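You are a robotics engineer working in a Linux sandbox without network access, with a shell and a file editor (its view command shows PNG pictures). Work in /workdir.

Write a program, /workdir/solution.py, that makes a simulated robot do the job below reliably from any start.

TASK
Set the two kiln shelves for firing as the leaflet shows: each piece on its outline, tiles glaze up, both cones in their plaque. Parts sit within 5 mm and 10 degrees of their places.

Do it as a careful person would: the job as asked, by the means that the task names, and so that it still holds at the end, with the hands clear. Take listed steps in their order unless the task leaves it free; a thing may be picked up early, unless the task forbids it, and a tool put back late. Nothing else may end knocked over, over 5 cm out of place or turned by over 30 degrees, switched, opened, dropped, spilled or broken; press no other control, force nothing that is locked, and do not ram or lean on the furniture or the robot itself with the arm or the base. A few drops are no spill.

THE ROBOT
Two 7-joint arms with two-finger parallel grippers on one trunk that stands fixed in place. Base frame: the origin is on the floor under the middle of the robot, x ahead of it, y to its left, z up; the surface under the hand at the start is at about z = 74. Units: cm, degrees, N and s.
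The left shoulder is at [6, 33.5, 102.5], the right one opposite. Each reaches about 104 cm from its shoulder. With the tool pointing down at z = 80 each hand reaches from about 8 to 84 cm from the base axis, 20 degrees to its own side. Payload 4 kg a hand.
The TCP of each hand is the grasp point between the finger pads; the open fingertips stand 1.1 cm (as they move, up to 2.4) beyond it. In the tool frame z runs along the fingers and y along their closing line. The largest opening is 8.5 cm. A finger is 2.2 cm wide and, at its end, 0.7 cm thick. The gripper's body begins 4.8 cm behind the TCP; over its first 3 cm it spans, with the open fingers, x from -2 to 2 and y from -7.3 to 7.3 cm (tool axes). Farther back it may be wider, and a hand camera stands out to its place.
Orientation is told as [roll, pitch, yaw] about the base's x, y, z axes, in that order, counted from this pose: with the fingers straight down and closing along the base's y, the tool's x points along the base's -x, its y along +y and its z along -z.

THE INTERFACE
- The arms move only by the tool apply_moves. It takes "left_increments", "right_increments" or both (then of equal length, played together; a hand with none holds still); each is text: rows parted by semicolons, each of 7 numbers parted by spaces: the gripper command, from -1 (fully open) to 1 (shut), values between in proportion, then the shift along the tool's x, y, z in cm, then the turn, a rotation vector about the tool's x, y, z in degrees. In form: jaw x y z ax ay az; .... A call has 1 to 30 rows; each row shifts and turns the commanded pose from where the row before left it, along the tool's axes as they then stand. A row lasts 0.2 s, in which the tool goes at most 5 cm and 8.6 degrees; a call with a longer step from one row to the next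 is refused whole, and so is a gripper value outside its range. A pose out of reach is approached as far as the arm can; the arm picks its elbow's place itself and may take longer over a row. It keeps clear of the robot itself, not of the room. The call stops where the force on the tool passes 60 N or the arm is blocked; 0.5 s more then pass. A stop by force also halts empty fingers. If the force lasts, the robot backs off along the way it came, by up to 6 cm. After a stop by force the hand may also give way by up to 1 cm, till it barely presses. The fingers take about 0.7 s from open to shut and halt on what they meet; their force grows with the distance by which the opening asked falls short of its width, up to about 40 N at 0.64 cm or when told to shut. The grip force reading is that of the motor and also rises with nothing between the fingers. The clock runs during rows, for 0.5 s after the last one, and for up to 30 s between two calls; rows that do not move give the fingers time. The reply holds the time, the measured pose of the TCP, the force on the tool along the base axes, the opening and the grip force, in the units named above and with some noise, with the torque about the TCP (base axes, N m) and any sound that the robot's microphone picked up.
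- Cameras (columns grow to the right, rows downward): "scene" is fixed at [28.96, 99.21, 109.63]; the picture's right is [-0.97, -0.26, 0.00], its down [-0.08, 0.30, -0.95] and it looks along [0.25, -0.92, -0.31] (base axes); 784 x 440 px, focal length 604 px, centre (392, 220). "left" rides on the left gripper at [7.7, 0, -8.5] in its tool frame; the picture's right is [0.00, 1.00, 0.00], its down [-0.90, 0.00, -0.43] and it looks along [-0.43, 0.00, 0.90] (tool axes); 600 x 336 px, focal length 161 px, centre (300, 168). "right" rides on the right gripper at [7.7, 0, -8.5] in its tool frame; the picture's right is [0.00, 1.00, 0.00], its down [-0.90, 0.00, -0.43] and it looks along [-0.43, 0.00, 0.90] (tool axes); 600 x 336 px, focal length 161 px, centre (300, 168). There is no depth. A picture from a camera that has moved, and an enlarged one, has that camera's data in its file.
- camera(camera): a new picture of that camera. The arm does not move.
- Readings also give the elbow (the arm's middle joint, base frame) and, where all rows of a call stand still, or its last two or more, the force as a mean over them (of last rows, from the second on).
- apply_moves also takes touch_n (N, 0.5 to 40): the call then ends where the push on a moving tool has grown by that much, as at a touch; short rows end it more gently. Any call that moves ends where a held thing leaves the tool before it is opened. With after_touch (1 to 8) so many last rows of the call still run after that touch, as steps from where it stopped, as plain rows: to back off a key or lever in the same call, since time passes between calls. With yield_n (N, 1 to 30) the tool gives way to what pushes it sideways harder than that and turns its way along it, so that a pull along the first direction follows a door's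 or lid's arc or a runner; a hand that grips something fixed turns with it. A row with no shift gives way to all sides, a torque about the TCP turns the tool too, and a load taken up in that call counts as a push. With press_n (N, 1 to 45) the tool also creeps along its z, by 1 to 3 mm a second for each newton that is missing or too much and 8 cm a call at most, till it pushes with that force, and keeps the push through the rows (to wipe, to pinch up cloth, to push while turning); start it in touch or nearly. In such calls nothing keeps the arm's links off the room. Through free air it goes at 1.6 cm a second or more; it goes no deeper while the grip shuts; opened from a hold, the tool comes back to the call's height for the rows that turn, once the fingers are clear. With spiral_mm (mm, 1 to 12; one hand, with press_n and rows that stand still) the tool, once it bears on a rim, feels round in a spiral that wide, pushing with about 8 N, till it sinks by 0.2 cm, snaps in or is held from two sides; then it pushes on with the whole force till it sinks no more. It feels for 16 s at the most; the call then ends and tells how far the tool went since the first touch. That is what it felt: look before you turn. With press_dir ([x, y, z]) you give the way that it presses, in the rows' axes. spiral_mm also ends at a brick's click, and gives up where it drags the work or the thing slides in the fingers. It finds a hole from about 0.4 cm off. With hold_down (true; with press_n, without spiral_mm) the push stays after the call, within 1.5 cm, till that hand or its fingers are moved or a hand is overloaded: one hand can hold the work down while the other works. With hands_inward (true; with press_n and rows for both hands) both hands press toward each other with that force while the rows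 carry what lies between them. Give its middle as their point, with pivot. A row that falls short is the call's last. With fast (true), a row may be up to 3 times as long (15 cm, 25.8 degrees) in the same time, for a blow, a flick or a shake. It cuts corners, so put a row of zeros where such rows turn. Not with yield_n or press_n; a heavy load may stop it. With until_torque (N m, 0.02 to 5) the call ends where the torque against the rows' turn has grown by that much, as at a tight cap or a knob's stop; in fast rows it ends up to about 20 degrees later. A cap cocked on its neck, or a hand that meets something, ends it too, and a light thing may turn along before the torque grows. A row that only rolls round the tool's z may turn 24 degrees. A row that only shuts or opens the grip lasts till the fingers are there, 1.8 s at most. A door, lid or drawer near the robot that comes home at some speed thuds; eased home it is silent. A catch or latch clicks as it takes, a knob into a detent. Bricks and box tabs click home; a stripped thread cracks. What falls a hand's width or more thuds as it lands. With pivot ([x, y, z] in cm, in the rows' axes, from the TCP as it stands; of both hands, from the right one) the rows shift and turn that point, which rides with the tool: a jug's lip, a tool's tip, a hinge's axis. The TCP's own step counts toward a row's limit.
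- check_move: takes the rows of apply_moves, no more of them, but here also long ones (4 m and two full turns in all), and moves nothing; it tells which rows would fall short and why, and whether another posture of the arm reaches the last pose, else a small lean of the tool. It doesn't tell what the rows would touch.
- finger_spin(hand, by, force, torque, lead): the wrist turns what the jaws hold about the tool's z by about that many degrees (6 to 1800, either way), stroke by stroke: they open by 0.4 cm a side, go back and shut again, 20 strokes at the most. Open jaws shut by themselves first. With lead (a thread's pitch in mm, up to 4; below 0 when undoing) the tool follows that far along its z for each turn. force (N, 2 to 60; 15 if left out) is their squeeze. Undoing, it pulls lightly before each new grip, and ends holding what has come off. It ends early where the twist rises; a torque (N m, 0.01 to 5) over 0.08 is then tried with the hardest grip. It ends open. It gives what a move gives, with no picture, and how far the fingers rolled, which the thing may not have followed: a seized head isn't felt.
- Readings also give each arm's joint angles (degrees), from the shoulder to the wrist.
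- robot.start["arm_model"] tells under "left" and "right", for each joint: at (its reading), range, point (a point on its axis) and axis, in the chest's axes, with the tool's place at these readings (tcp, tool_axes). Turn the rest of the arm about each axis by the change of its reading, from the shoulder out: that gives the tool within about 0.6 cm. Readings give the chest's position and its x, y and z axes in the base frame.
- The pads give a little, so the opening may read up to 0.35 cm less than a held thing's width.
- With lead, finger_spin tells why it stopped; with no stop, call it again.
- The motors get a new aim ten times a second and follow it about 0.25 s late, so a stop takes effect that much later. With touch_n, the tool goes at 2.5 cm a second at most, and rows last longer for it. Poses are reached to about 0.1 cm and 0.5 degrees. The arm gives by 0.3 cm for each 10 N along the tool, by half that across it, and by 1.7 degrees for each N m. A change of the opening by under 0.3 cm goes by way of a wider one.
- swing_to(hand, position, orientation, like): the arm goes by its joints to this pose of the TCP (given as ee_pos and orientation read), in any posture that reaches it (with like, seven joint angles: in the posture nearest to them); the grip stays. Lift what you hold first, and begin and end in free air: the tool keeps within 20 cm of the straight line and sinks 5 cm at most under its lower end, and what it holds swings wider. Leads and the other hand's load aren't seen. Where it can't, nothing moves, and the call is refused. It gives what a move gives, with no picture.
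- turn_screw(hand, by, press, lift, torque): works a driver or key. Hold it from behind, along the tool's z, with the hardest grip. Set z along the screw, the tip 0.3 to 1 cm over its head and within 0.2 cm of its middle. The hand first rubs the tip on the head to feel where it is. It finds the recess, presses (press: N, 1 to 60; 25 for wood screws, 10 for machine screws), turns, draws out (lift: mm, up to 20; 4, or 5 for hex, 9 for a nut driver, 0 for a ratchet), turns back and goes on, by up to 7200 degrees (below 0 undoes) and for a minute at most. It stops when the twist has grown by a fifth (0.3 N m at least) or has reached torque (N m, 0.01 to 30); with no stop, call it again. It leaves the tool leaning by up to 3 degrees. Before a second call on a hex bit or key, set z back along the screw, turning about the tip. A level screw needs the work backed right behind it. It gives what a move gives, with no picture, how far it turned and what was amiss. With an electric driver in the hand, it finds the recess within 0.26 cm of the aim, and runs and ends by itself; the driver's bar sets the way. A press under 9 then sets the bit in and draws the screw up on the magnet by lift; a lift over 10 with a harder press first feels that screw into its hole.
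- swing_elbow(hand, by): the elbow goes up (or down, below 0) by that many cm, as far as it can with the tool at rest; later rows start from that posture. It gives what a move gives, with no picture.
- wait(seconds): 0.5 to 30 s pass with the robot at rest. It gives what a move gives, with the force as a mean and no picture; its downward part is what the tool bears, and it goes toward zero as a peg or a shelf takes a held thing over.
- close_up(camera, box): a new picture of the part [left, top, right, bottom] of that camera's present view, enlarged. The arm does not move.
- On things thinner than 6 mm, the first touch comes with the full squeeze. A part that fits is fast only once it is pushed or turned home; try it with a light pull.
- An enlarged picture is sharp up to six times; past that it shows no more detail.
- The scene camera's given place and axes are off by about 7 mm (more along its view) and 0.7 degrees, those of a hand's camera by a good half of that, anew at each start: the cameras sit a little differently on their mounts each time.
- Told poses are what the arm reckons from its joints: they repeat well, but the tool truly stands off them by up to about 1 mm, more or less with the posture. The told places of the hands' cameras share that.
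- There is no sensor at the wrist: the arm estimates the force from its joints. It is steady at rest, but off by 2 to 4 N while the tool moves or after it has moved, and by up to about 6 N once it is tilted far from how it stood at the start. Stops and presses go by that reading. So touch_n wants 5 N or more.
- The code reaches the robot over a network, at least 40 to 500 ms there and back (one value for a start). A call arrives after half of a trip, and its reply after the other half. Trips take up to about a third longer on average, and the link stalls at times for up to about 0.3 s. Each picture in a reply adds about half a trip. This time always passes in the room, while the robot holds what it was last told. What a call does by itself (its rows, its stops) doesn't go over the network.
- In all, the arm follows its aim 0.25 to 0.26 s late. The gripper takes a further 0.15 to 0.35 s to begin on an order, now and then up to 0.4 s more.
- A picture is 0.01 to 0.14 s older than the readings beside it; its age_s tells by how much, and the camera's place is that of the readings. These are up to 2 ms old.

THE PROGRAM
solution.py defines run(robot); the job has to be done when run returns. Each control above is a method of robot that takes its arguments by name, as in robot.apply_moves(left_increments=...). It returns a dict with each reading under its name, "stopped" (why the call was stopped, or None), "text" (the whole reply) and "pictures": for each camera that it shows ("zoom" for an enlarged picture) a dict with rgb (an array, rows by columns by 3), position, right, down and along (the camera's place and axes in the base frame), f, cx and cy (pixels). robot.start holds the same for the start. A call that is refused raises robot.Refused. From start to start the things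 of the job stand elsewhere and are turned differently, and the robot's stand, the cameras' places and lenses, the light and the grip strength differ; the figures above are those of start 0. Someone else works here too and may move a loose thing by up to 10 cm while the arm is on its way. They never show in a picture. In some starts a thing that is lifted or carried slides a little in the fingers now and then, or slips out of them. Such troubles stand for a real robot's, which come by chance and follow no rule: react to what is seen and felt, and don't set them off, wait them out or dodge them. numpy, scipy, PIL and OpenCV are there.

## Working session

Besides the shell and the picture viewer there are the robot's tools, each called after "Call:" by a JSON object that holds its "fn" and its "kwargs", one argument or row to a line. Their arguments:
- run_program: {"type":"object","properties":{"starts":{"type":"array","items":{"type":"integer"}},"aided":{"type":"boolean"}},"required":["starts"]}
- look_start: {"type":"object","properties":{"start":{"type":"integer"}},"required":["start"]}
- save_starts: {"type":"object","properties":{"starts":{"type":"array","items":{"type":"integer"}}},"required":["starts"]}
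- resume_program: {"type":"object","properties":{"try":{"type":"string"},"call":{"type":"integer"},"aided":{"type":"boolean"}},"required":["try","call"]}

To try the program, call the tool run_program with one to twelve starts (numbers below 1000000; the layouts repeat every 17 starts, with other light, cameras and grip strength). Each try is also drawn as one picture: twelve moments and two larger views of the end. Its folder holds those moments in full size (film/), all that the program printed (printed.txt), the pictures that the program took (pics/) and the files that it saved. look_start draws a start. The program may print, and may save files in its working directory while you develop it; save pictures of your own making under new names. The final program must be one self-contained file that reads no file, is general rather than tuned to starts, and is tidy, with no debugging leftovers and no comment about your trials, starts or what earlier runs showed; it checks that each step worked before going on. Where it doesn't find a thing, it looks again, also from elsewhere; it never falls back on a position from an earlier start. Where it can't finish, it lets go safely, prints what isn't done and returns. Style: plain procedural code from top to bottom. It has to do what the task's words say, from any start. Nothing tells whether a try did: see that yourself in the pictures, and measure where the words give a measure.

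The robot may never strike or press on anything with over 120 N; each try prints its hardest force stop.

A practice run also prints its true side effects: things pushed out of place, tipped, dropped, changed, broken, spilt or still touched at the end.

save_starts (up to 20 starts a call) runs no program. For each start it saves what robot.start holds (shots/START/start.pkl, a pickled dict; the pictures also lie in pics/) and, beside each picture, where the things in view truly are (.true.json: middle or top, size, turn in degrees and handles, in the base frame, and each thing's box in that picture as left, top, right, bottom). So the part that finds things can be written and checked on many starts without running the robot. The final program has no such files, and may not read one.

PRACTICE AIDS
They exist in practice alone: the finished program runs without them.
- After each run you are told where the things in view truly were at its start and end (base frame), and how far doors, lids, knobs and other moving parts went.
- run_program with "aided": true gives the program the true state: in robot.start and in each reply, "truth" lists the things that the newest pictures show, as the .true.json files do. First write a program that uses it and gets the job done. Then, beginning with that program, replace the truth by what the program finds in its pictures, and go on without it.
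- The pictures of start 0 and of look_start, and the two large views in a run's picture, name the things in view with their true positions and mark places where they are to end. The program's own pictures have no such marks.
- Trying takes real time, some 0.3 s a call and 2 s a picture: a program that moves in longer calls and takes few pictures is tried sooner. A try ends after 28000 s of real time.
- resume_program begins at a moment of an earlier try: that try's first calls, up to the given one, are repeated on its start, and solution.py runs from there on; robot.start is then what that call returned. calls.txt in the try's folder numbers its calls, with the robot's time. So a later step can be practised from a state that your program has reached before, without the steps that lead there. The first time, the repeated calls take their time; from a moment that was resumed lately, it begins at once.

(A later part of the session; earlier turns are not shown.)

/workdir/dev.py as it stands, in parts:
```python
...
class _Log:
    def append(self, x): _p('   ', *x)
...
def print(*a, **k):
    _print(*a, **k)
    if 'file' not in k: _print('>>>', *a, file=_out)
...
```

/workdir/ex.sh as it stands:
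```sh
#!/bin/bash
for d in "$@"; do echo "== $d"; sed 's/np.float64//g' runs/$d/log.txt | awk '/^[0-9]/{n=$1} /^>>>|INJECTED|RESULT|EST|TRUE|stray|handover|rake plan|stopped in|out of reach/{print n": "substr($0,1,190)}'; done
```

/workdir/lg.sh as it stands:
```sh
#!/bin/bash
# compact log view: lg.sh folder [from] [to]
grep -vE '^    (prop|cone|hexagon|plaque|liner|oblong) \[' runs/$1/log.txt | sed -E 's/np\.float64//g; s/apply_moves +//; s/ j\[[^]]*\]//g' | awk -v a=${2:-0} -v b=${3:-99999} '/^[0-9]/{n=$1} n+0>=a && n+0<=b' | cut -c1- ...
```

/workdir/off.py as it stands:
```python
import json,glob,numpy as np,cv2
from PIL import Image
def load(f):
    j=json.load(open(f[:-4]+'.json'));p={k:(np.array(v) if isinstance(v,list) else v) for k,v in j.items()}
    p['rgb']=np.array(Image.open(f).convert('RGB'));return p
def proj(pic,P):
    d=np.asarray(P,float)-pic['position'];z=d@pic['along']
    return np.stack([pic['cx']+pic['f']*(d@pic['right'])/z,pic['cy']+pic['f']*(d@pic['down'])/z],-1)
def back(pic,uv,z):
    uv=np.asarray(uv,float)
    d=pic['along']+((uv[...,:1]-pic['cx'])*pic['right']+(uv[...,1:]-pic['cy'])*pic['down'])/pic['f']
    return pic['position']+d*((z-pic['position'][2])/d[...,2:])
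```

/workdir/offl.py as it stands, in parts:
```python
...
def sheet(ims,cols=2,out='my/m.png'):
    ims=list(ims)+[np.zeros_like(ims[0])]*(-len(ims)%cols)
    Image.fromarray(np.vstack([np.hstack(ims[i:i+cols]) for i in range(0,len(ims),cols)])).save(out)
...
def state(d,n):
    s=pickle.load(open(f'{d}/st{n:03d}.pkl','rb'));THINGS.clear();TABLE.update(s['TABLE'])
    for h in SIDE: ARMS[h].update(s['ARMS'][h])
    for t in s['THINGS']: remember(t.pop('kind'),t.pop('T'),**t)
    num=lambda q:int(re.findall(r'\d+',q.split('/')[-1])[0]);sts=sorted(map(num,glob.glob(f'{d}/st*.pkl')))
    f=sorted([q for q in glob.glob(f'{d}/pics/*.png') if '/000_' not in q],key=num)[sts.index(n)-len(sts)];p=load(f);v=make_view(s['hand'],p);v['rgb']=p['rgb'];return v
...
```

```bash
cd /workdir; ./lg.sh 033_start28 296 335 190 | grep -v camera | head -70;  ./lg.sh 033_start28 384 425 190; ./lg.sh 033_start28 531 540 1500
```

```text
297 close_up right   
    measure prop [33.96 -8.82 73.89] [0.18 0.98 1.  ]
  plan 0.06s prop 1 ('right', [34.0, -8.8, 73.9], [0.0, 0.0, 4.4, 0.0, -0.0, 0.0], 1.4, [64.0, -26.6, 76.1], (1.9), [])
298 476.3 right n6 [34.01, -8.88, 78.24] [0.0, -0.1, -121.5] gap 4.20 F[0.0, -0.5, 0.2]  
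299 478.0 right n3 [34.02, -8.87, 78.26] [0.0, -0.1, -121.5] gap 2.80 F[-0.1, -1.3, 0.5]  
INJECTED DROP at row 6 of 13
300 481.4 right n13 [64.01, -26.61, 82.2] [-0.1, 0.2, 179.9] gap 1.60 F[-1.7, -0.6, 0.3]  
>>> The prop slipped out of the fingers; looking for it.
301 483.1 right n3 [64.0, -26.6, 82.23] [-0.1, 0.3, 179.9] gap 3.40 F[-2.6, 0.0, -0.4]  
302 484.3 right n3 [64.05, -26.63, 88.74] [0.0, 0.1, 179.9] gap 3.40 F[0.6, -0.2, -0.8]  
303 486.9 right n9 [44.52, -19.33, 91.64] [0.0, 11.9, -159.9] gap 8.52 F[-0.5, -1.4, 1.3]  
305 489.1 right n6 [42.23, -11.41, 88.44] [-0.1, 11.8, -148.8] gap 8.52 F[-0.9, -0.6, 0.6]  
307 close_up right   
308 491.8 right n7 [38.92, -21.31, 89.17] [-0.2, -0.1, -159.5] gap 8.52 F[-0.3, -0.5, 0.3]  
310 close_up right   
311 494.4 right n7 [47.9, -26.58, 88.33] [0.1, 12.0, -170.8] gap 8.52 F[0.1, -1.9, 0.0]  
313 close_up right   
    stray prop [ 49.94 -18.18  77.43] left up 90 True 0.28 0.41
314 501.0 right n10 [47.83, 0.89, 88.38] [-0.3, 12.0, -140.6] gap 8.52 F[-1.1, -0.1, -0.2]  
316 close_up right   
317 swing_elbow  503.0  
318 505.1 right n7 [44.21, -10.81, 88.37] [-0.1, 12.2, -149.5] gap 8.52 F[0.9, 0.5, 0.5]  
320 close_up right   
321 507.8 right n7 [56.26, -13.21, 88.43] [0.2, 11.9, -158.0] gap 8.52 F[-1.0, -1.8, -0.1]  
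323 close_up right   
    stray prop [55.48 -3.11 75.23] left up 90 True 0.15 0.29
324 513.3 right n6 [57.6, -7.71, 88.35] [0.0, 12.0, -153.5] gap 8.52 F[0.0, -1.1, 0.1]  
326 close_up right   
327 516.0 right n7 [51.57, -18.36, 88.44] [0.2, 12.0, -161.6] gap 8.52 F[-0.2, -0.3, 1.4]  
329 close_up right   
330 518.6 right n7 [62.8, -23.43, 88.37] [0.2, 11.9, -169.9] gap 8.52 F[-0.7, -2.4, -0.3]  
332 close_up right   
    stray prop [ 62.06 -15.03  76.9 ] left up 122 False 0.32 0.01
  plan 0.06s prop 1 ('right', [49.6, -17.3, 76.1], [0.0, 0.0, 4.4, 0.0, -0.0, 0.0], 1.4, [64.0, -26.6, 76.1], (4.2), [])
  plan 0.06s prop 1 ('right', [49.6, -17.3, 76.1], [0.0, 0.0, 4.4, 0.0, -0.0, 0.0], 1.4, [64.0, -26.6, 76.1], (4.2), [])
333 525.7 right n10 [49.69, -17.22, 87.02] [0.2, 0.0, -128.9] gap 4.20 F[-2.1, 0.1, -0.2]  
335 close_up right   
    measure prop [ 49.6  -17.26  76.09] [0.01 0.62 1.  ]
  plan 0.05s prop 1 ('right', [49.6, -17.3, 76.1], [0.0, 0.0, 4.4, 0.0, -0.0, 0.0], 1.4, [64.0, -26.6, 76.1], (1.0), [])
384 613.7 left n3 [64.59, 34.4, 76.52] [0.0, 12.2, 85.4] gap 3.40 F[-1.0, 2.6, 3.8]  
INJECTED DROP at row 6 of 19
385 618.2 left n19 [57.94, -15.08, 86.97] [-0.2, 12.0, 179.8] gap 2.24 F[-0.4, 2.1, 1.3]  ['heard: thud']
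>>> The plaque slipped out of the fingers; looking for it.
386 620.0 left n3 [57.95, -14.96, 86.96] [-0.2, 11.9, 179.7] gap 4.04 F[0.0, 2.7, 0.9]  
387 621.2 left n3 [58.02, -14.94, 93.42] [-0.2, 11.9, 179.8] gap 4.04 F[-0.9, 1.9, 1.7]  
388 624.8 left n10 [56.85, 11.43, 91.54] [-0.2, 12.1, 156.2] gap 8.48 F[-0.8, 2.3, 2.8]  
389 camera left   
390 627.9 left n10 [58.25, 30.74, 86.04] [0.2, 12.0, 177.1] gap 8.48 F[-0.4, 1.5, 1.0]  
391 camera left   
392 close_up left   
393 630.5 left n7 [47.68, 24.59, 86.06] [0.0, 11.8, 167.7] gap 8.48 F[-0.9, 1.4, 0.2]  
394 camera left   
395 close_up left   
396 633.1 left n7 [54.78, 14.59, 86.14] [0.1, 11.9, 159.1] gap 8.48 F[-1.4, 1.2, 2.9]  
397 camera left   
398 close_up left   
    stray plaque [61.67 20.23 75.42] upright 13 False 0.9 0.72
  plan 1.08s plaque 1 None
  plan 1.11s plaque 1 None
  rake plan 0.89s ('left', [63.4, 15.7, 79.6, 0.0, -0.0, 0.0], [5.5, 9.5, 0.0], 0.3, None, (45.9), ['oblong'])
  plan 0.09s oblong 1 ('left', [67.5, 17.4, 73.9], [0.0, -0.0, 2.2, 180.0, -0.0, 0.0], 1.4, [34.0, 3.0, 73.9], (5.1), [])
399 643.5 left n7 [67.59, 17.4, 82.61] [0.1, 0.0, 164.9] gap 6.48 F[-1.3, 0.0, 0.5]  
400 camera left   
    measure oblong [67.3  17.2  73.89] [0.32 0.37 0.85]
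401 close_up left   
    measure oblong [67.38 17.17 73.89] [0.09 0.28 0.83]
  plan 0.10s oblong 1 ('left', [67.4, 17.2, 73.9], [0.0, -0.0, 2.2, 180.0, -0.0, 0.0], 1.4, [34.0, 3.0, 73.9], (2.0), [])
402 648.2 left n6 [67.38, 17.13, 76.13] [0.1, 0.1, 164.9] gap 6.48 F[-0.5, 1.9, 2.2]  
403 650.1 left n3 [67.38, 17.13, 76.16] [0.1, 0.1, 164.9] gap 5.08 F[-2.8, 0.9, 3.4]  
INJECTED DROP at row 5 of 13
404 653.4 left n13 [33.93, 3.0, 77.95] [0.1, 0.1, 119.9] gap 3.92 F[-0.8, 1.6, 1.4]  
>>> The oblong slipped out of the fingers; looking for it.
405 655.3 left n3 [33.95, 3.02, 77.94] [0.1, 0.1, 119.9] gap 5.72 F[-0.9, 1.5, 0.7]  
406 656.6 left n3 [33.97, 3.08, 84.41] [0.1, 0.1, 119.9] gap 5.72 F[-0.9, 2.0, 0.1]  
407 659.3 left n10 [46.4, 12.39, 91.54] [0.0, 12.0, 152.3] gap 8.52 F[-0.7, 0.1, 1.1]  
408 camera left   
409 662.0 left n8 [52.5, 20.48, 86.18] [-0.1, 11.9, 164.2] gap 8.52 F[0.6, 2.8, 2.0]  
410 camera left   
411 close_up left   
412 664.6 left n7 [40.75, 16.93, 86.19] [-0.1, 12.1, 154.3] gap 8.52 F[0.4, 1.4, 0.6]  
413 camera left   
414 close_up left   
415 667.3 left n7 [45.43, 5.65, 86.09] [-0.1, 11.9, 144.7] gap 8.52 F[-2.3, 2.3, 0.2]  
416 camera left   
417 close_up left   
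    stray oblong [53.2  10.98 74.54] upright 0 False 0.87 0.95
  plan 1.19s plaque 1 None
  plan 1.16s plaque 1 None
  rake plan 0.58s ('left', [63.4, 15.7, 79.6, 0.0, -0.0, 0.0], [3.5, 6.1, 0.0], 0.3, None, (14.5), [])
418 677.2 left n9 [56.92, 21.43, 86.35] [-0.1, 12.0, 166.6] gap 8.52 F[-2.3, 1.3, 0.5]  
419 camera left   
420 close_up left   
    measure plaque [61.68 20.37 74.83] [0.22 0.13 0.02]
    measure plaque [61.69 20.3  74.83] [0.16 1.91 0.12]
421 680.9 left n11 [47.98, 4.96, 95.26] [-0.2, 5.2, -155.9] gap 8.52 F[0.4, 0.7, 0.7]  
422 camera left   
423 684.6 left n12 [55.79, 35.24, 86.08] [0.0, 11.9, -177.9] gap 8.52 F[-1.8, 2.5, 1.1]  
424 camera left   
425 close_up left   
531 camera right   
  plan 0.02s plaque 1 None
  plan 0.98s plaque 1 None
  rake plan 0.04s None
THINGS bottom shelf [ 58.4 -14.9  73.9] 89; leaflet [80.  0. 74.] 0; upper shelf [ 58.4 -14.9  81.2] 89 s0; wall [80.  0. 74.] 0; stand [55.5 23.8 74. ] 91; cone [60.5 45.4 73.9] 41; oblong [32.7 25.3 73.9] 93; cone [71.7 50.3 73.9] 73; liner [73.6 37.1 73.9] 89; liner [69.5  7.1 73.9] 15; hexagon [ 55.  -14.8  76.1] 30 s0; hexagon [ 61.6 -14.9  76.1] 30 s1; hexagon [58.4 -9.1 76.1] 30 s2; hexagon [ 58.4 -20.6  76.1] 149 s3; hexagon [51.6 -9.  76.1] -30 s4; hexagon [65.1 -9.1 76.1] 29 s5; hexagon [ 52.  -20.5  76.1] 30 s6; hexagon [ 65.1 -20.7  76.1] -29 s7; prop [52.9 -2.9 76.1] 0 s0; prop [64.1 -3.  76.1] 90 s1; prop [ 52.8 -26.6  76.1] 89 s2; prop [ 63.9 -26.7  76.1] 0 s3; oblong [53.2 11.  73.9] 156; plaque [55.9 23.4 77. ] -147 ASTRAY 179; prop [66.8 -4.8 76.1] 61
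532 864.3 right n10 [44.96, -61.99, 97.94] [0.1, 0.0, 179.9] gap 8.48 F[0.0, -1.3, -0.6]  
>>> Not done. Not in place: plaque, liner, liner, oblong, oblong, cone, cone.
THINGS bottom shelf [ 58.4 -14.9  73.9] 89; leaflet [80.  0. 74.] 0; upper shelf [ 58.4 -14.9  81.2] 89 s0; wall [80.  0. 74.] 0; stand [55.5 23.8 74. ] 91; cone [60.5 45.4 73.9] 41; oblong [32.7 25.3 73.9] 93; cone [71.7 50.3 73.9] 73; liner [73.6 37.1 73.9] 89; liner [69.5  7.1 73.9] 15; hexagon [ 55.  -14.8  76.1] 30 s0; hexagon [ 61.6 -14.9  76.1] 30 s1; hexagon [58.4 -9.1 76.1] 30 s2; hexagon [ 58.4 -20.6  76.1] 149 s3; hexagon [51.6 -9.  76.1] -30 s4; hexagon [65.1 -9.1 76.1] 29 s5; hexagon [ 52.  -20.5  76.1] 30 s6; hexagon [ 65.1 -20.7  76.1] -29 s7; prop [52.9 -2.9 76.1] 0 s0; prop [64.1 -3.  76.1] 90 s1; prop [ 52.8 -26.6  76.1] 89 s2; prop [ 63.9 -26.7  76.1] 0 s3; oblong [53.2 11.  73.9] 156; plaque [55.9 23.4 77. ] -147 ASTRAY 179; prop [66.8 -4.8 76.1] 61
real 938.6759939193726 cpu 99.784070885
```

```bash
cd /workdir; python3 - <<'E'
import pickle,glob
for n in list(range(425,452))+list(range(520,612)):
    try: t=pickle.load(open(f'runs/033_start25/tr{n:03d}.pkl','rb'))
    except Exception as e: continue
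    if n==425: print(type(t), t[:1] if isinstance(t,list) else list(t)[:3])
    L=t if isinstance(t,list) else sum(t.values(),[])
    s={}
    for q in L:
        nm=q.get('name','')
        if 'plaque' in nm or 'cone' in nm or 'upper' in nm: s[nm]=(q.get('middle') or q.get('top'),q.get('turn'))
    if any('plaque' in k for k in s): print(n,s)
E
```

```text
<class 'list'> [{'name': 'bottom shelf', 'centre': [60.0, -15.3, 75.1], 'size': [30.0, 22.0, 2.2], 'yaw': -90.0, 'tilt': 0, 'foot_top_z': [74.0, 76.2]}]
```

```bash
cd /workdir; python3 - <<'E'
from offl import *
ims=[]
for n in (392,395,398,420,425,431):
    v=state('runs/033_start28',n); ims.append(cv2.resize(v['rgb'],(600,336)))
sheet(ims,2)
E
```

```text
(no output)
```

View /workdir/my/m.png

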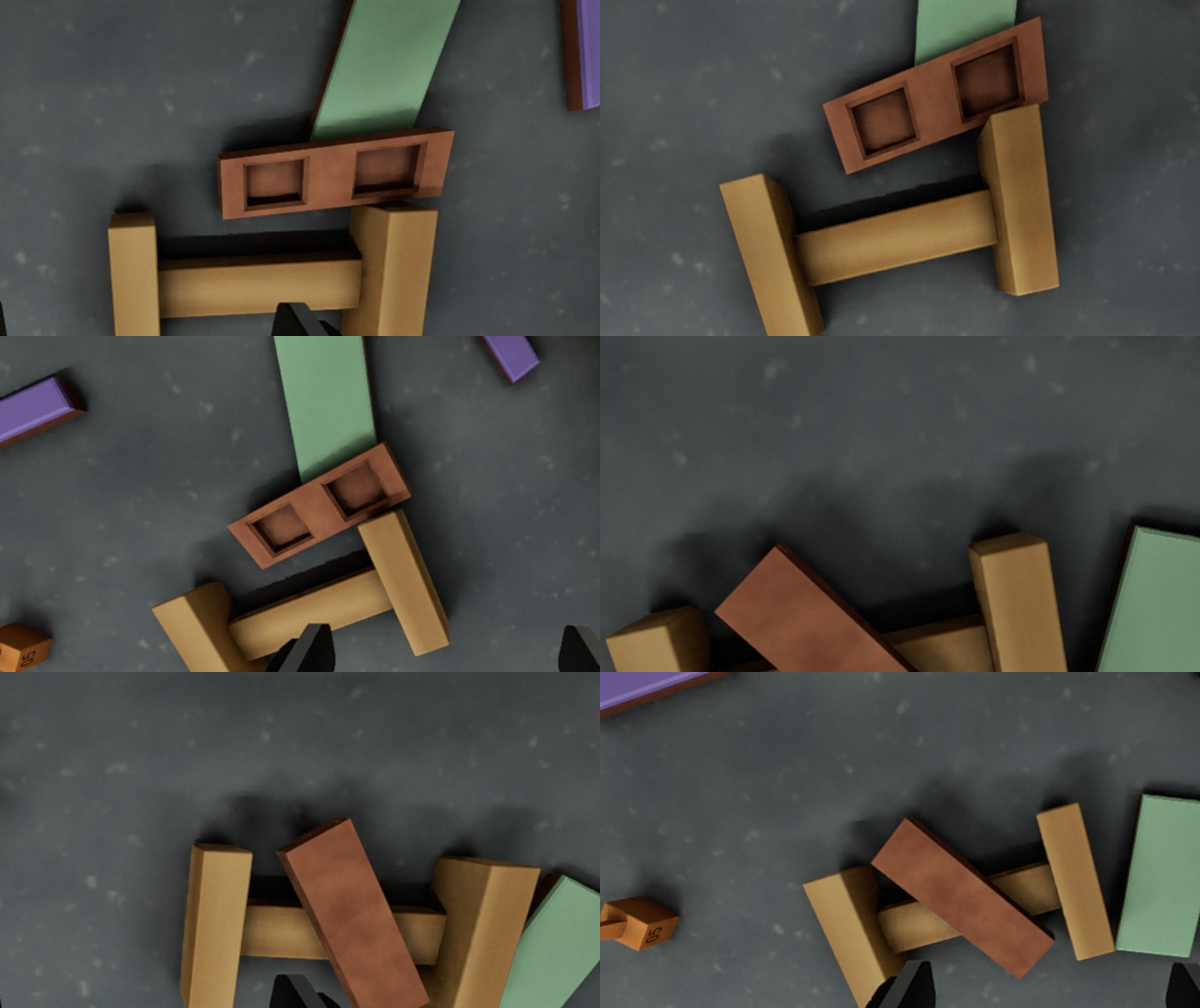

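```bash
cd /workdir; python3 - <<'E'
import pickle,glob
last=None
for n in list(range(380,612)):
    try: t=pickle.load(open(f'runs/033_start25/tr{n:03d}.pkl','rb'))
    except Exception as e: continue
    s={}
    for q in t:
        nm=q.get('name','')
        if 'plaque' in nm or 'cone' in nm or 'upper' in nm or 'stand' in nm: s[nm]=(q['centre'],q['yaw'],q['tilt'])
    if n>535 or (s!=last and n<400): print(n,s)
    last=s
for q in t:
    print(q)
E
./lg.sh 033_start25 385 406 190 | grep -v "^ *plan"
```

```text
380 {'upper shelf': ([59.9, -15.2, 82.0], -89.0, 0), 'witness cone': ([41.6, 43.7, 77.1], 152.0, 0)}
536 {'upper shelf': ([59.9, -15.2, 82.0], -89.0, 0), 'witness cone': ([41.6, 43.7, 77.1], 152.0, 0)}
537 {'upper shelf': ([59.9, -15.2, 82.0], -89.0, 0), 'witness cone': ([41.6, 43.7, 77.1], 152.0, 0)}
538 {'upper shelf': ([59.9, -15.2, 82.0], -89.0, 0), 'witness cone': ([41.6, 43.7, 77.1], 152.0, 0)}
539 {'upper shelf': ([59.9, -15.2, 82.0], -89.0, 0), 'witness cone': ([41.6, 43.7, 77.1], 152.0, 0)}
540 {'upper shelf': ([59.9, -15.2, 82.0], -89.0, 0), 'witness cone': ([41.6, 43.7, 77.1], 152.0, 0)}
541 {'upper shelf': ([59.9, -15.2, 82.0], -89.0, 0), 'witness cone': ([41.6, 43.7, 77.1], 152.0, 0)}
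542 {'upper shelf': ([59.9, -15.2, 82.0], -89.0, 0), 'witness cone': ([41.6, 43.7, 77.1], 152.0, 0)}
543 {'upper shelf': ([59.9, -15.2, 82.0], -89.0, 0), 'witness cone': ([41.6, 43.7, 77.1], 152.0, 0)}
544 {'upper shelf': ([59.9, -15.2, 82.0], -89.0, 0), 'witness cone': ([41.6, 43.7, 77.1], 152.0, 0)}
545 {'upper shelf': ([59.9, -15.2, 82.0], -89.0, 0), 'witness cone': ([41.6, 43.7, 77.1], 152.0, 0)}
546 {'upper shelf': ([59.9, -15.2, 82.0], -89.0, 0), 'witness cone': ([41.6, 43.7, 77.1], 152.0, 0)}
547 {'upper shelf': ([59.9, -15.2, 82.0], -89.0, 0), 'witness cone': ([41.6, 43.7, 77.1], 152.0, 0)}
548 {'upper shelf': ([59.9, -15.2, 82.0], -89.0, 0), 'witness cone': ([41.6, 43.7, 77.1], 152.0, 0)}
549 {'upper shelf': ([59.9, -15.2, 82.0], -89.0, 0), 'witness cone': ([41.6, 43.7, 77.1], 152.0, 0)}
550 {'upper shelf': ([59.9, -15.2, 82.0], -89.0, 0), 'witness cone': ([41.6, 43.7, 77.1], 152.0, 0)}
551 {'upper shelf': ([59.9, -15.2, 82.0], -89.0, 0), 'witness cone': ([41.6, 43.7, 77.1], 152.0, 0)}
552 {'upper shelf': ([59.9, -15.2, 82.0], -89.0, 0), 'witness cone': ([41.6, 43.7, 77.1], 152.0, 0)}
553 {'upper shelf': ([59.9, -15.2, 82.0], -89.0, 0), 'witness cone': ([41.6, 43.7, 77.1], 152.0, 0)}
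554 {'upper shelf': ([59.9, -15.2, 82.0], -89.0, 0), 'witness cone': ([41.6, 43.7, 77.1], 152.0, 0)}
555 {'upper shelf': ([59.9, -15.2, 82.0], -89.0, 0), 'witness cone': ([41.6, 43.7, 77.1], 152.0, 0)}
556 {'upper shelf': ([59.9, -15.2, 82.0], -89.0, 0), 'witness cone': ([41.6, 43.7, 77.1], 152.0, 0)}
557 {'upper shelf': ([59.9, -15.2, 82.0], -89.0, 0), 'witness cone': ([41.6, 43.7, 77.1], 152.0, 0)}
558 {'upper shelf': ([59.9, -15.2, 82.0], -89.0, 0), 'witness cone': ([41.6, 43.7, 77.1], 152.0, 0)}
559 {'upper shelf': ([59.9, -15.2, 82.0], -89.0, 0), 'witness cone': ([41.6, 43.7, 77.1], 152.0, 0)}
560 {'upper shelf': ([59.9, -15.2, 82.0], -89.0, 0), 'witness cone': ([41.6, 43.7, 77.1], 152.0, 0)}
561 {'upper shelf': ([59.9, -15.2, 82.0], -89.0, 0), 'witness cone': ([41.6, 43.7, 77.1], 152.0, 0)}
562 {'upper shelf': ([59.9, -15.2, 82.0], -89.0, 0), 'witness cone': ([41.6, 43.7, 77.1], 152.0, 0)}
563 {'upper shelf': ([59.9, -15.2, 82.0], -89.0, 0), 'witness cone': ([41.6, 43.7, 77.1], 152.0, 0)}
564 {'upper shelf': ([59.9, -15.2, 82.0], -89.0, 0), 'witness cone': ([41.6, 43.7, 77.1], 152.0, 0)}
565 {'upper shelf': ([59.9, -15.2, 82.0], -89.0, 0), 'witness cone': ([41.6, 43.7, 77.1], 152.0, 0)}
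566 {'upper shelf': ([59.9, -15.2, 82.0], -89.0, 0), 'witness cone': ([41.6, 43.7, 77.1], 152.0, 0)}
567 {'upper shelf': ([59.9, -15.2, 82.0], -89.0, 0), 'witness cone': ([41.6, 43.7, 77.1], 152.0, 0)}
568 {'upper shelf': ([59.9, -15.2, 82.0], -89.0, 0), 'witness cone': ([41.6, 43.7, 77.1], 152.0, 0)}
569 {'upper shelf': ([59.9, -15.2, 82.0], -89.0, 0), 'witness cone': ([41.6, 43.7, 77.1], 152.0, 0)}
570 {'upper shelf': ([59.9, -15.2, 82.0], -89.0, 0), 'witness cone': ([41.6, 43.7, 77.1], 152.0, 0)}
571 {'upper shelf': ([59.9, -15.2, 82.0], -89.0, 0), 'witness cone': ([41.6, 43.7, 77.1], 152.0, 0)}
572 {'upper shelf': ([59.9, -15.2, 82.0], -89.0, 0), 'witness cone': ([41.6, 43.7, 77.1], 152.0, 0)}
573 {'upper shelf': ([59.9, -15.2, 82.0], -89.0, 0), 'witness cone': ([41.6, 43.7, 77.1], 152.0, 0)}
574 {'upper shelf': ([59.9, -15.2, 82.0], -89.0, 0), 'witness cone': ([41.6, 43.7, 77.1], 152.0, 0)}
575 {'upper shelf': ([59.9, -15.2, 82.0], -89.0, 0), 'witness cone': ([41.6, 43.7, 77.1], 152.0, 0)}
576 {'upper shelf': ([59.9, -15.2, 82.0], -89.0, 0), 'witness cone': ([41.6, 43.7, 77.1], 152.0, 0)}
577 {'upper shelf': ([59.9, -15.2, 82.0], -89.0, 0), 'witness cone': ([41.6, 43.7, 77.1], 152.0, 0)}
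578 {'upper shelf': ([59.9, -15.2, 82.0], -89.0, 0), 'witness cone': ([41.6, 43.7, 77.1], 152.0, 0)}
579 {'upper shelf': ([59.9, -15.2, 82.0], -89.0, 0), 'witness cone': ([41.6, 43.7, 77.1], 152.0, 0)}
580 {'upper shelf': ([59.9, -15.2, 82.0], -89.0, 0), 'witness cone': ([41.6, 43.7, 77.1], 154.0, 1)}
581 {'upper shelf': ([59.9, -15.2, 82.0], -89.0, 0), 'witness cone': ([57.2, -15.9, 88.3], -88.0, 0)}
582 {'upper shelf': ([59.9, -15.2, 82.0], -89.0, 0), 'witness cone': ([57.2, -15.9, 88.3], -88.0, 0)}
583 {'upper shelf': ([59.9, -15.2, 82.0], -89.0, 0), 'witness cone': ([57.3, -15.7, 87.6], -89.0, 0)}
584 {'upper shelf': ([59.9, -15.2, 82.0], -89.0, 0), 'witness cone': ([57.2, -15.8, 86.4], -89.0, 1)}
585 {'upper shelf': ([59.9, -15.2, 82.0], -89.0, 0), 'witness cone': ([57.3, -15.8, 86.4], -89.0, 0)}
586 {'upper shelf': ([59.9, -15.2, 82.0], -89.0, 0), 'witness cone': ([57.3, -15.8, 86.4], -89.0, 0)}
587 {'upper shelf': ([59.9, -15.2, 82.0], -89.0, 0), 'witness cone': ([57.3, -15.8, 86.4], -89.0, 0)}
588 {'upper shelf': ([59.9, -15.2, 82.0], -89.0, 0), 'witness cone': ([57.3, -15.8, 86.4], -89.0, 0)}
589 {'upper shelf': ([59.9, -15.2, 82.0], -89.0, 0), 'witness cone': ([57.3, -15.8, 86.4], -89.0, 0)}
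590 {'upper shelf': ([59.9, -15.2, 82.0], -89.0, 0), 'witness cone': ([57.3, -15.8, 86.4], -89.0, 0)}
591 {'upper shelf': ([59.9, -15.2, 82.0], -89.0, 0), 'witness cone': ([57.3, -15.8, 86.4], -89.0, 0)}
592 {'upper shelf': ([59.9, -15.2, 82.0], -89.0, 0), 'witness cone': ([57.3, -15.8, 86.4], -89.0, 0)}
593 {'upper shelf': ([59.9, -15.2, 82.0], -89.0, 0), 'witness cone': ([57.3, -15.8, 86.4], -89.0, 0)}
594 {'upper shelf': ([59.9, -15.2, 82.0], -89.0, 0), 'witness cone': ([57.3, -15.8, 86.4], -89.0, 0)}
595 {'upper shelf': ([59.9, -15.2, 82.0], -89.0, 0), 'witness cone': ([57.3, -15.8, 86.4], -89.0, 0)}
596 {'upper shelf': ([59.9, -15.2, 82.0], -89.0, 0), 'witness cone': ([57.3, -15.8, 86.4], -89.0, 0)}
597 {'upper shelf': ([59.9, -15.2, 82.0], -89.0, 0), 'witness cone': ([57.3, -15.8, 86.4], -89.0, 0)}
598 {'upper shelf': ([59.9, -15.2, 82.0], -89.0, 0), 'witness cone': ([57.3, -15.8, 86.4], -89.0, 0)}
599 {'upper shelf': ([59.9, -15.2, 82.0], -89.0, 0), 'witness cone': ([57.3, -15.8, 86.4], -89.0, 0)}
600 {'upper shelf': ([59.9, -15.2, 82.0], -89.0, 0), 'witness cone': ([57.3, -15.8, 86.4], -89.0, 0)}
601 {'upper shelf': ([59.9, -15.2, 82.0], -89.0, 0), 'witness cone': ([57.3, -15.8, 86.4], -89.0, 0)}
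602 {'upper shelf': ([59.9, -15.2, 82.0], -89.0, 0), 'witness cone': ([57.3, -15.8, 86.4], -89.0, 0)}
603 {'upper shelf': ([59.9, -15.2, 82.0], -89.0, 0), 'witness cone': ([57.3, -15.8, 86.4], -89.0, 0)}
604 {'upper shelf': ([59.9, -15.2, 82.0], -89.0, 0), 'witness cone': ([57.3, -15.9, 86.4], -89.0, 1)}
605 {'upper shelf': ([59.9, -15.2, 82.0], -89.0, 0), 'witness cone': ([57.3, -15.9, 86.4], -89.0, 0)}
606 {'upper shelf': ([59.9, -15.2, 82.0], -89.0, 0), 'witness cone': ([57.3, -15.8, 86.4], -89.0, 0)}
607 {'upper shelf': ([59.9, -15.2, 82.0], -89.0, 0), 'witness cone': ([57.3, -15.8, 86.4], -89.0, 0)}
608 {'upper shelf': ([59.9, -15.2, 82.0], -89.0, 0), 'witness cone': ([57.3, -15.8, 86.4], -89.0, 0)}
609 {'upper shelf': ([59.9, -15.2, 82.0], -89.0, 0), 'witness cone': ([57.3, -15.8, 86.4], -89.0, 0)}
610 {'upper shelf': ([59.9, -15.2, 82.0], -89.0, 0), 'witness cone': ([57.3, -15.8, 86.4], -89.0, 0)}
611 {'upper shelf': ([59.9, -15.2, 82.0], -89.0, 0), 'witness cone': ([57.3, -15.8, 86.4], -89.0, 0)}
{'name': 'bottom shelf', 'centre': [60.0, -15.3, 75.1], 'size': [30.0, 22.0, 2.2], 'yaw': -90.0, 'tilt': 0, 'foot_top_z': [74.0, 76.2]}
{'name': 'upper shelf', 'centre': [59.9, -15.2, 82.0], 'size': [28.0, 15.0, 1.5], 'yaw': -89.0, 'tilt': 0, 'foot_top_z': [81.3, 82.8]}
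{'name': 'small hexagon', 'centre': [66.7, -20.9, 76.7], 'size': [5.9, 5.1, 1.0], 'yaw': -90.0, 'tilt': 0, 'foot_top_z': [76.2, 77.2]}
{'name': 'small hexagon', 'centre': [56.7, -15.2, 76.7], 'size': [5.9, 5.1, 1.0], 'yaw': 91.0, 'tilt': 0, 'foot_top_z': [76.2, 77.2]}
{'name': 'small hexagon', 'centre': [59.9, -9.5, 76.7], 'size': [5.9, 5.1, 1.0], 'yaw': -150.0, 'tilt': 0, 'foot_top_z': [76.2, 77.2]}
{'name': 'small hexagon', 'centre': [63.4, -15.2, 76.7], 'size': [5.9, 5.1, 1.0], 'yaw': -150.0, 'tilt': 0, 'foot_top_z': [76.2, 77.2]}
{'name': 'small hexagon', 'centre': [53.3, -21.1, 76.7], 'size': [5.9, 5.1, 1.0], 'yaw': 150.0, 'tilt': 0, 'foot_top_z': [76.2, 77.2]}
{'name': 'small hexagon', 'centre': [66.8, -9.4, 76.7], 'size': [5.9, 5.1, 1.0], 'yaw': -29.0, 'tilt': 0, 'foot_top_z': [76.2, 77.2]}
{'name': 'small hexagon', 'centre': [53.3, -9.5, 76.7], 'size': [5.9, 5.1, 1.0], 'yaw': -150.0, 'tilt': 0, 'foot_top_z': [76.2, 77.2]}
{'name': 'shelf prop', 'centre': [54.3, -3.5, 78.7], 'size': [2.8, 2.8, 5.1], 'yaw': -89.0, 'tilt': 0, 'foot_top_z': [76.2, 81.3]}
{'name': 'shelf prop', 'centre': [65.8, -27.0, 78.7], 'size': [2.8, 2.8, 5.1], 'yaw': -90.0, 'tilt': 0, 'foot_top_z': [76.2, 81.3]}
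{'name': 'shelf prop', 'centre': [54.5, -27.1, 78.7], 'size': [2.8, 2.8, 5.1], 'yaw': -179.0, 'tilt': 0, 'foot_top_z': [76.2, 81.3]}
{'name': 'shelf prop', 'centre': [65.5, -3.6, 78.7], 'size': [2.8, 2.8, 5.1], 'yaw': -89.0, 'tilt': 0, 'foot_top_z': [76.2, 81.3]}
{'name': 'small oblong', 'centre': [56.6, -23.7, 83.3], 'size': [10.2, 5.1, 1.0], 'yaw': -89.0, 'tilt': 0, 'foot_top_z': [82.8, 83.8]}
{'name': 'short liner', 'centre': [64.3, -23.2, 83.3], 'size': [10.2, 1.9, 1.0], 'yaw': -89.0, 'tilt': 0, 'foot_top_z': [82.8, 83.8]}
{'name': 'witness cone', 'centre': [57.3, -15.8, 86.4], 'size': [2.2, 2.8, 6.2], 'yaw': -89.0, 'tilt': 0, 'foot_top_z': [83.3, 89.5]}
385 623.3 left n5 [59.27, -15.3, 85.47] [0.0, 22.1, -178.9] gap 3.40 F[0.1, 0.0, 0.6]  
    lowered to [ 0.05 -0.01  0.12]
386 624.9 left n3 [59.27, -15.28, 85.34] [0.0, 22.1, -178.9] gap 4.08 F[0.0, 0.0, -1.5]  
387 626.1 left n3 [59.24, -15.25, 91.85] [0.0, 22.1, -178.9] gap 4.08 F[0.3, -0.1, -0.3]  
388 camera left   
    measure plaque [ 60.   -15.2   82.72] [0.12 0.02 0.53]
389 close_up left   
    measure plaque [ 59.99 -15.34  82.72] [0.15 0.09 0.95]
    measure upper shelf [ 59.94 -15.32  81.22] [0.05 0.02 0.96]
    seat plaque 0 [0.05 0.08]
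390 631.4 left n17 [78.59, 36.74, 83.39] [-0.1, 22.0, 118.9] gap 3.28 F[-0.8, -0.4, -0.6]  
391 camera left   
    measure liner [89.65 30.02 73.94] [0.1  0.2  0.71]
    measure oblong [66.81 16.34 73.94] [0.17 0.31 0.72]
392 close_up left   
    measure liner [78.92 36.03 73.94] [0.04 0.01 1.  ]
393 635.8 left n6 [78.6, 36.66, 76.86] [-0.2, 22.0, 118.9] gap 3.28 F[-0.9, -1.5, -1.5]  
394 637.6 left n3 [78.59, 36.66, 76.85] [-0.2, 22.0, 118.9] gap 1.88 F[-2.0, -1.8, -2.1]  
395 641.7 left n17 [55.62, -6.44, 87.22] [-0.1, 22.0, 91.4] gap 1.88 F[-0.4, -0.7, -1.6]  
396 close_up left   
    in hand liner [ 0.04 -0.05 -0.01  0.01 -0.01 -0.09] 0.98 1.83
397 camera left   
    measure upper shelf [ 59.98 -15.24  81.22] [0.09 0.11 0.92]
398 643.1 left n2 [55.65, -6.36, 86.62] [-0.1, 21.9, 90.9] gap 1.88 F[-0.9, -0.8, -0.6]  
399 644.7 left n5 [55.64, -6.36, 85.64] [-0.1, 22.0, 91.4] gap 1.88 F[-0.4, -1.1, 2.2]  
    lowered to [ 0.03 -0.02  0.15]
400 646.3 left n3 [55.61, -6.35, 85.55] [-0.1, 22.0, 91.4] gap 2.48 F[-1.3, -1.4, -0.1]  
401 647.5 left n3 [55.61, -6.35, 92.05] [-0.2, 22.0, 91.4] gap 2.48 F[0.3, -0.4, -0.1]  
402 camera left   
    measure liner [55.62 -7.06 82.72] [0.02 0.11 0.98]
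403 close_up left   
    measure liner [55.46 -7.08 82.72] [0.16 0.14 1.  ]
    measure upper shelf [ 60.01 -15.22  81.22] [0.03 0.02 0.96]
    seat liner 0 [0.2  0.23]
404 652.8 left n20 [45.06, 62.01, 97.93] [0.1, 0.0, 180.0] gap 2.48 F[-1.3, -2.0, 0.7]  
405 658.3 right n22 [39.23, 16.43, 82.72] [0.2, -0.1, 167.6] gap 6.52 F[2.7, -0.1, 0.3]  
406 camera right   
    measure oblong [39.47 16.38 73.94] [0.11 0.25 0.97]
```

```bash
cd /workdir; ./ex.sh 033_start5 | cut -c1-200 | tail -32
```

```text
751:     stray liner [62.75  6.45 74.86] left up 90 True 0.85 0.46
751:   rake plan 0.21s ('left', [63.7, 6.0, 78.6, -30.0, -0.0, 0.0], [-1.0, -1.7, 0.0], 0.3, None, (80.9), [])
754:   rake plan 0.20s ('left', [63.7, 6.0, 78.8, -30.0, -0.0, 0.0], [-1.0, -1.7, 0.0], 0.3, None, (81.0), [])
757: 757 apply_moves  1335.1 left n3 [63.79, 5.98, 78.32] [-0.1, 0.0, 150.0] gap 0.21 F[-0.6, 0.6, 2.1] j[24, 59, -2, 59, 2, 62, 4] stopped in row 3 (left hand): the force on the tool changed by 
770:     stray liner [62.02  5.05 74.86] left up 90 True 0.81 0.41
770:   rake plan 0.18s ('left', [62.1, 5.1, 78.6, 0.0, -0.0, 0.0], [-0.0, -2.0, 0.0], 0.3, None, (102.9), [])
773:   rake plan 0.18s ('left', [62.2, 4.9, 79.0, 0.0, -0.0, 0.0], [-0.0, -2.0, 0.0], 0.3, None, (102.7), [])
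776: 776 apply_moves  1365.2 left n3 [62.2, 4.91, 78.31] [-0.1, 0.0, 179.9] gap 0.28 F[-0.4, 0.5, 2.4] j[29, 58, 5, 62, -5, 60, -24] stopped in row 3 (left hand): the force on the tool changed by
789:     stray liner [62.02  4.19 74.86] left up 90 True 0.82 0.4
789:   rake plan 0.19s ('left', [62.1, 4.2, 78.6, 0.0, -0.0, 0.0], [1.0, -1.7, 0.0], 0.3, None, (123.5), [])
792:   rake plan 0.21s ('left', [62.2, 4.1, 78.8, 0.0, -0.0, 0.0], [1.0, -1.7, 0.0], 0.3, None, (123.4), [])
795: 795 apply_moves  1396.2 left n3 [62.22, 4.13, 78.32] [0.0, -0.1, -180.0] gap 0.32 F[0.0, 0.5, 1.9] j[29, 58, 5, 61, -5, 61, -24] stopped in row 3 (left hand): the force on the tool changed b
808:     stray liner [62.53  3.33 74.86] left up 90 True 0.94 0.43
808:   rake plan 0.21s ('left', [62.6, 3.4, 78.6, -30.0, -0.0, 0.0], [-0.0, -2.0, 0.0], 0.3, None, (101.2), [])
811:   rake plan 0.20s ('left', [62.7, 3.3, 78.8, -30.0, -0.0, 0.0], [-0.0, -2.0, 0.0], 0.3, None, (100.9), [])
814: 814 apply_moves  1427.3 left n3 [62.7, 3.36, 78.32] [0.2, 0.0, 150.0] gap 0.28 F[-1.7, 0.3, 1.8] j[27, 59, -2, 58, 2, 62, 2] stopped in row 3 (left hand): the force on the tool changed by as
827:     stray liner [62.55  1.68 74.86] left up 90 True 0.78 0.42
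827:   rake plan 0.22s ('left', [62.7, 1.7, 78.6, -30.0, -0.0, 0.0], [0.0, 7.0, 0.0], 0.3, None, (124.3), [])
830:   rake plan 0.23s ('left', [62.6, 2.0, 79.0, -30.0, -0.0, 0.0], [0.0, 7.0, 0.0], 0.3, None, (124.4), [])
833: 833 apply_moves  1457.6 left n3 [62.59, 1.95, 78.32] [0.2, -0.1, 149.7] gap 0.21 F[-1.9, 0.3, 1.5] j[27, 60, -3, 56, 2, 63, 0] stopped in row 3 (left hand): the force on the tool changed by 
846:     stray liner [62.54  8.49 74.86] left up 90 True 0.81 0.46
846:   rake plan 0.22s ('left', [63.5, 9.0, 78.6, 30.0, -0.0, 0.0], [-1.7, -1.0, 0.0], 0.3, None, (69.7), [])
849:   rake plan 0.20s ('left', [62.7, 8.4, 78.8, -30.0, -0.0, 0.0], [-2.0, 0.0, 0.0], 0.3, None, (69.3), [])
852: 852 apply_moves  1489.6 left n3 [62.69, 8.35, 78.32] [-0.2, -0.1, 149.9] gap 0.21 F[-1.1, 0.5, 1.2] j[22, 57, -4, 65, 4, 59, 4] stopped in row 3 (left hand): the force on the tool changed by
865:     stray liner [61.19  8.47 74.86] left up 90 True 0.86 0.42
865:   rake plan 0.25s ('left', [62.3, 8.5, 78.6, 0.0, -0.0, 0.0], [-0.0, -2.0, 0.0], 0.3, None, (103.3), [])
868:   rake plan 0.22s ('left', [61.2, 8.8, 78.8, -30.0, -0.0, 0.0], [-1.0, 1.7, 0.0], 0.3, None, (102.8), [])
871: 871 apply_moves  1520.2 left n3 [61.24, 8.8, 78.3] [-0.2, 0.1, 150.1] gap 0.00 F[-1.5, 0.5, 1.6] j[22, 55, -4, 70, 4, 56, 4] stopped in row 3 (left hand): the force on the tool changed by as
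884:     stray liner [60.49  9.92 74.86] left up 90 True 0.74 0.44
884:   rake plan 0.20s ('left', [60.6, 10.0, 78.6, -30.0, -0.0, 0.0], [-1.0, 1.7, 0.0], 0.3, None, (105.0), [])
887:   rake plan 0.21s ('left', [60.7, 9.8, 79.0, -30.0, -0.0, 0.0], [-1.0, 1.7, 0.0], 0.3, None, (105.0), [])
890: 890 apply_moves  1550.8 left n3 [60.69, 9.78, 78.31] [0.0, -0.3, 149.8] gap 0.00 F[0.1, 0.8, 2.6] j[20, 54, -5, 71, 5, 55, 4] stopped in row 3 (left hand): the force on the tool changed by a
```

```bash
cd /workdir; ./lg.sh 033_start28 333 380 220 | grep -v "^ *plan"; python3 - <<'E'
import pickle,glob
last=None
for n in list(range(200,540)):
    try: t=pickle.load(open(f'runs/033_start28/tr{n:03d}.pkl','rb'))
    except Exception as e: continue
    s=[(q['name'],q['centre'],q['yaw'],q['tilt']) for q in t if 'bottom' in q['name'] or ('hexagon' in q['name'] and abs(q['centre'][0]-52)<1.5 and abs(q['centre'][1]+21)<1.5)]
    if s!=last: print(n,s)
    last=s
E
grep -h "inspect plaque" runs/0{25,26,27,28,29,3*}_start*/log.txt | sed 's/np.float64//g' | awk '{print $6}' | tr -d '[' | sort -n | tr '\n' ' '
```

```text
333 525.7 right n10 [49.69, -17.22, 87.02] [0.2, 0.0, -128.9] gap 4.20 F[-2.1, 0.1, -0.2]  
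334 camera right   
335 close_up right   
    measure prop [ 49.6  -17.26  76.09] [0.01 0.62 1.  ]
336 530.2 right n6 [49.64, -17.23, 80.44] [0.1, -0.1, -128.5] gap 4.20 F[0.2, -0.1, 0.1]  
337 532.1 right n3 [49.64, -17.23, 80.45] [0.1, -0.1, -128.5] gap 2.80 F[-0.7, 0.0, 0.4]  
338 535.0 right n11 [63.94, -26.59, 82.2] [-0.2, -0.1, -179.9] gap 2.80 F[-1.8, 0.0, -1.6]  
339 close_up right   
    in hand prop [-0.13  0.03 -0.01 -0.    0.05  0.  ] 0.96 1.73
340 camera right   
    measure bottom shelf [ 58.38 -14.95  73.89] [0.09 0.04 0.93]
341 536.7 right n2 [64.06, -26.77, 81.68] [-0.2, 0.0, -179.9] gap 2.80 F[-1.6, 0.2, 0.1]  
342 538.4 right n5 [64.01, -26.72, 80.46] [-0.2, 0.0, -179.9] gap 2.80 F[0.1, -1.5, -1.3]  
    lowered to [-0.02  0.   -0.01]
343 539.9 right n3 [64.04, -26.68, 80.48] [0.1, -0.1, 179.8] gap 3.40 F[-0.5, -0.5, -0.7]  
344 541.2 right n3 [64.0, -26.66, 87.01] [0.1, 0.0, 179.8] gap 3.40 F[0.2, -1.0, -0.7]  
345 camera right   
    measure prop [ 63.91 -26.7   76.09] [0.06 0.64 0.85]
346 close_up right   
    measure prop [ 63.91 -26.68  76.09] [0.01 0.64 0.99]
    measure bottom shelf [ 58.4  -14.97  73.89] [0.03 0.07 0.78]
    seat prop 3 [0.09 0.07]
347 544.6 right n9 [54.12, -12.83, 92.56] [0.0, 12.0, 154.5] gap 8.48 F[0.5, -2.8, 0.6]  
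348 camera right   
349 close_up right   
350 549.2 right n16 [56.33, -19.23, 92.59] [0.0, 11.9, -115.6] gap 8.48 F[-0.7, -0.8, 0.1]  
351 camera right   
352 close_up right   
    inspect hexagon 0 0.9 False [0.09 0.24]
    inspect hexagon 1 0.96 False [0.1 0.3]
    inspect hexagon 2 0.86 False [0.02 0.06]
    inspect hexagon 3 0.76 False [0.06 0.36]
    inspect hexagon 4 0.61 False [0.15 0.06]
    inspect hexagon 5 0.81 False [0.08 0.46]
    inspect hexagon 6 0.6 False [0.35 0.25]
    inspect hexagon 7 0.75 False [0.03 0.58]
    inspect prop 0 0.89 False [0.2  1.01]
    inspect prop 1 0.89 False [0.18 0.31]
    inspect prop 2 0.9 False [0.03 0.02]
    inspect prop 3 0.84 False [0.03 0.39]
THINGS bottom shelf [ 58.4 -14.9  73.9] 89; leaflet [80.  0. 74.] 0; upper shelf [55.5 23.8 77.5] 91; wall [80.  0. 74.] 0; stand [55.5 23.8 74. ] 91; cone [60.5 45.4 73.9] 41; oblong [32.7 25.3 73.9] 93; plaque [64.7 34
  shelf plan 0.91s ((0, 0, 1, 1), (4.2), (35.2), [(0, 5, [15.1, -0.0, -0.0, 180.0, 12.0, 0.0], []), (180, 5, [-15.1, 0.0, -0.0, -0.0, 12.0, 0.0], [])])
353 555.9 right n15 [44.94, -62.03, 97.88] [-0.1, 0.0, -179.9] gap 8.48 F[0.5, -2.0, 1.5]  
354 561.2 right n20 [55.92, 7.94, 84.84] [0.1, 11.9, -88.4] gap 5.00 F[-0.5, 0.9, 0.7]  
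355 566.1 left n17 [55.03, 39.62, 84.86] [0.1, 12.1, 91.7] gap 5.00 F[-1.0, 1.5, 2.3]  
356 camera left   
    measure liner [73.61 37.11 73.89] [0.18 0.44 0.88]
357 camera right   
358 camera left   
359 camera right   
    see shelf [ 0.06 -0.08 -0.02 -0.04 -0.39  0.19] 0.77
360 571.8 left n5 [55.08, 39.69, 77.52] [-0.1, 11.5, 91.7] gap 5.00 F[-0.3, 2.1, 0.8]  
361 576.0 right n5 [56.05, 7.98, 77.33] [-0.2, 12.5, -88.5] gap 5.00 F[-0.5, -1.7, -0.2]  
362 578.5 left n9 [55.15, 38.88, 77.51] [-0.2, 10.9, 92.0] gap 5.00 F[-2.4, 18.9, -0.4] right n9 [56.22, 8.84, 77.25] [-0.4, 11.9, -88.5] gap 5.04 F[-3.9, -18.1, 2.8]  
363 check_move    ['every row is in reach']
    pressure 18.458833001454046 every row is in reach
364 581.0 left n8 [55.1, 38.83, 84.26] [-0.2, 10.9, 92.0] gap 5.00 F[-1.4, 16.3, -3.7] right n8 [56.25, 8.77, 83.53] [-0.2, 11.3, -88.5] gap 5.00 F[1.1, -15.9, -5.0]  
365 camera left   
366 camera right   
    see shelf [-0.02 -0.07 -0.47  0.07 -0.85  0.19] 0.95
367 587.5 left n27 [58.5, 0.22, 84.05] [0.1, 12.2, 89.6] gap 5.00 F[-1.3, 17.9, -2.4] right n27 [58.32, -29.87, 84.83] [-0.3, 10.5, -91.0] gap 5.00 F[1.4, -15.9, -4.8]  
368 camera left   
369 camera right   
    see shelf [ 0.08  0.01  0.04  0.38  1.73 -0.28] 0.93
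370 590.4 left n8 [58.38, 0.11, 82.26] [-0.2, 10.4, 89.8] gap 5.00 F[-4.2, 15.8, -1.1] right n8 [58.44, -29.99, 82.16] [0.1, 12.1, -90.5] gap 5.00 F[0.0, -14.7, -3.3]  
371 camera left   
372 camera right   
    see shelf [-0.04  0.03  0.04  0.07  0.11 -0.01] 0.93
373 593.2 left n8 [58.45, 0.15, 81.33] [-0.3, 10.6, 89.7] gap 5.00 F[-4.2, 18.0, 3.5] right n8 [58.38, -29.95, 81.07] [0.3, 12.6, -90.7] gap 5.00 F[-0.2, -16.3, -0.2]  
374 595.0 left n6 [58.33, 0.17, 81.29] [-0.3, 10.8, 89.6] gap 5.00 F[-0.9, 1.8, 1.8] right n6 [58.39, -29.96, 81.06] [0.2, 12.5, -90.7] gap 5.00 F[0.9, -1.1, 3.1]  
375 596.9 left n6 [58.4, 0.83, 81.27] [-0.3, 10.8, 89.7] gap 5.00 F[-1.4, 0.8, 1.8] right n6 [58.32, -30.63, 81.14] [0.3, 12.5, -90.7] gap 5.00 F[0.5, 0.2, 0.5]  
376 598.8 left n6 [58.42, 0.92, 87.74] [-0.3, 10.8, 89.6] gap 5.00 F[-1.8, 3.5, -1.2] right n6 [58.33, -30.63, 87.67] [0.3, 12.5, -90.7] gap 5.00 F[0.5, 1.4, -0.9]  
377 camera left   
378 camera right   
    see shelf [-0.02  0.01  0.18  0.67  0.03 -0.09] 0.79
379 604.1 right n19 [44.91, -61.93, 97.94] [0.3, 0.0, 179.9] gap 5.00 F[-0.2, -0.3, 0.6]  
380 607.4 left n13 [64.62, 34.41, 82.9] [0.0, 12.2, 85.3] gap 4.80 F[-0.5, 0.9, 0.6]  
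200 [('bottom shelf', [58.3, -15.0, 75.1], -90.0, 0), ('small hexagon', [51.6, -20.7, 76.7], 30.0, 0)]
300 [('bottom shelf', [58.3, -15.0, 75.1], -90.0, 0), ('small hexagon', [52.1, -21.1, 76.7], 31.0, 0)]
0.06 0.09 0.12 0.16 0.16 0.17 0.18 0.18 0.19 0.19 0.19 0.19 0.2 0.23 0.24 0.26 0.27 0.28 0.28 0.29 0.29 0.33 0.35 0.36 0.54 
```

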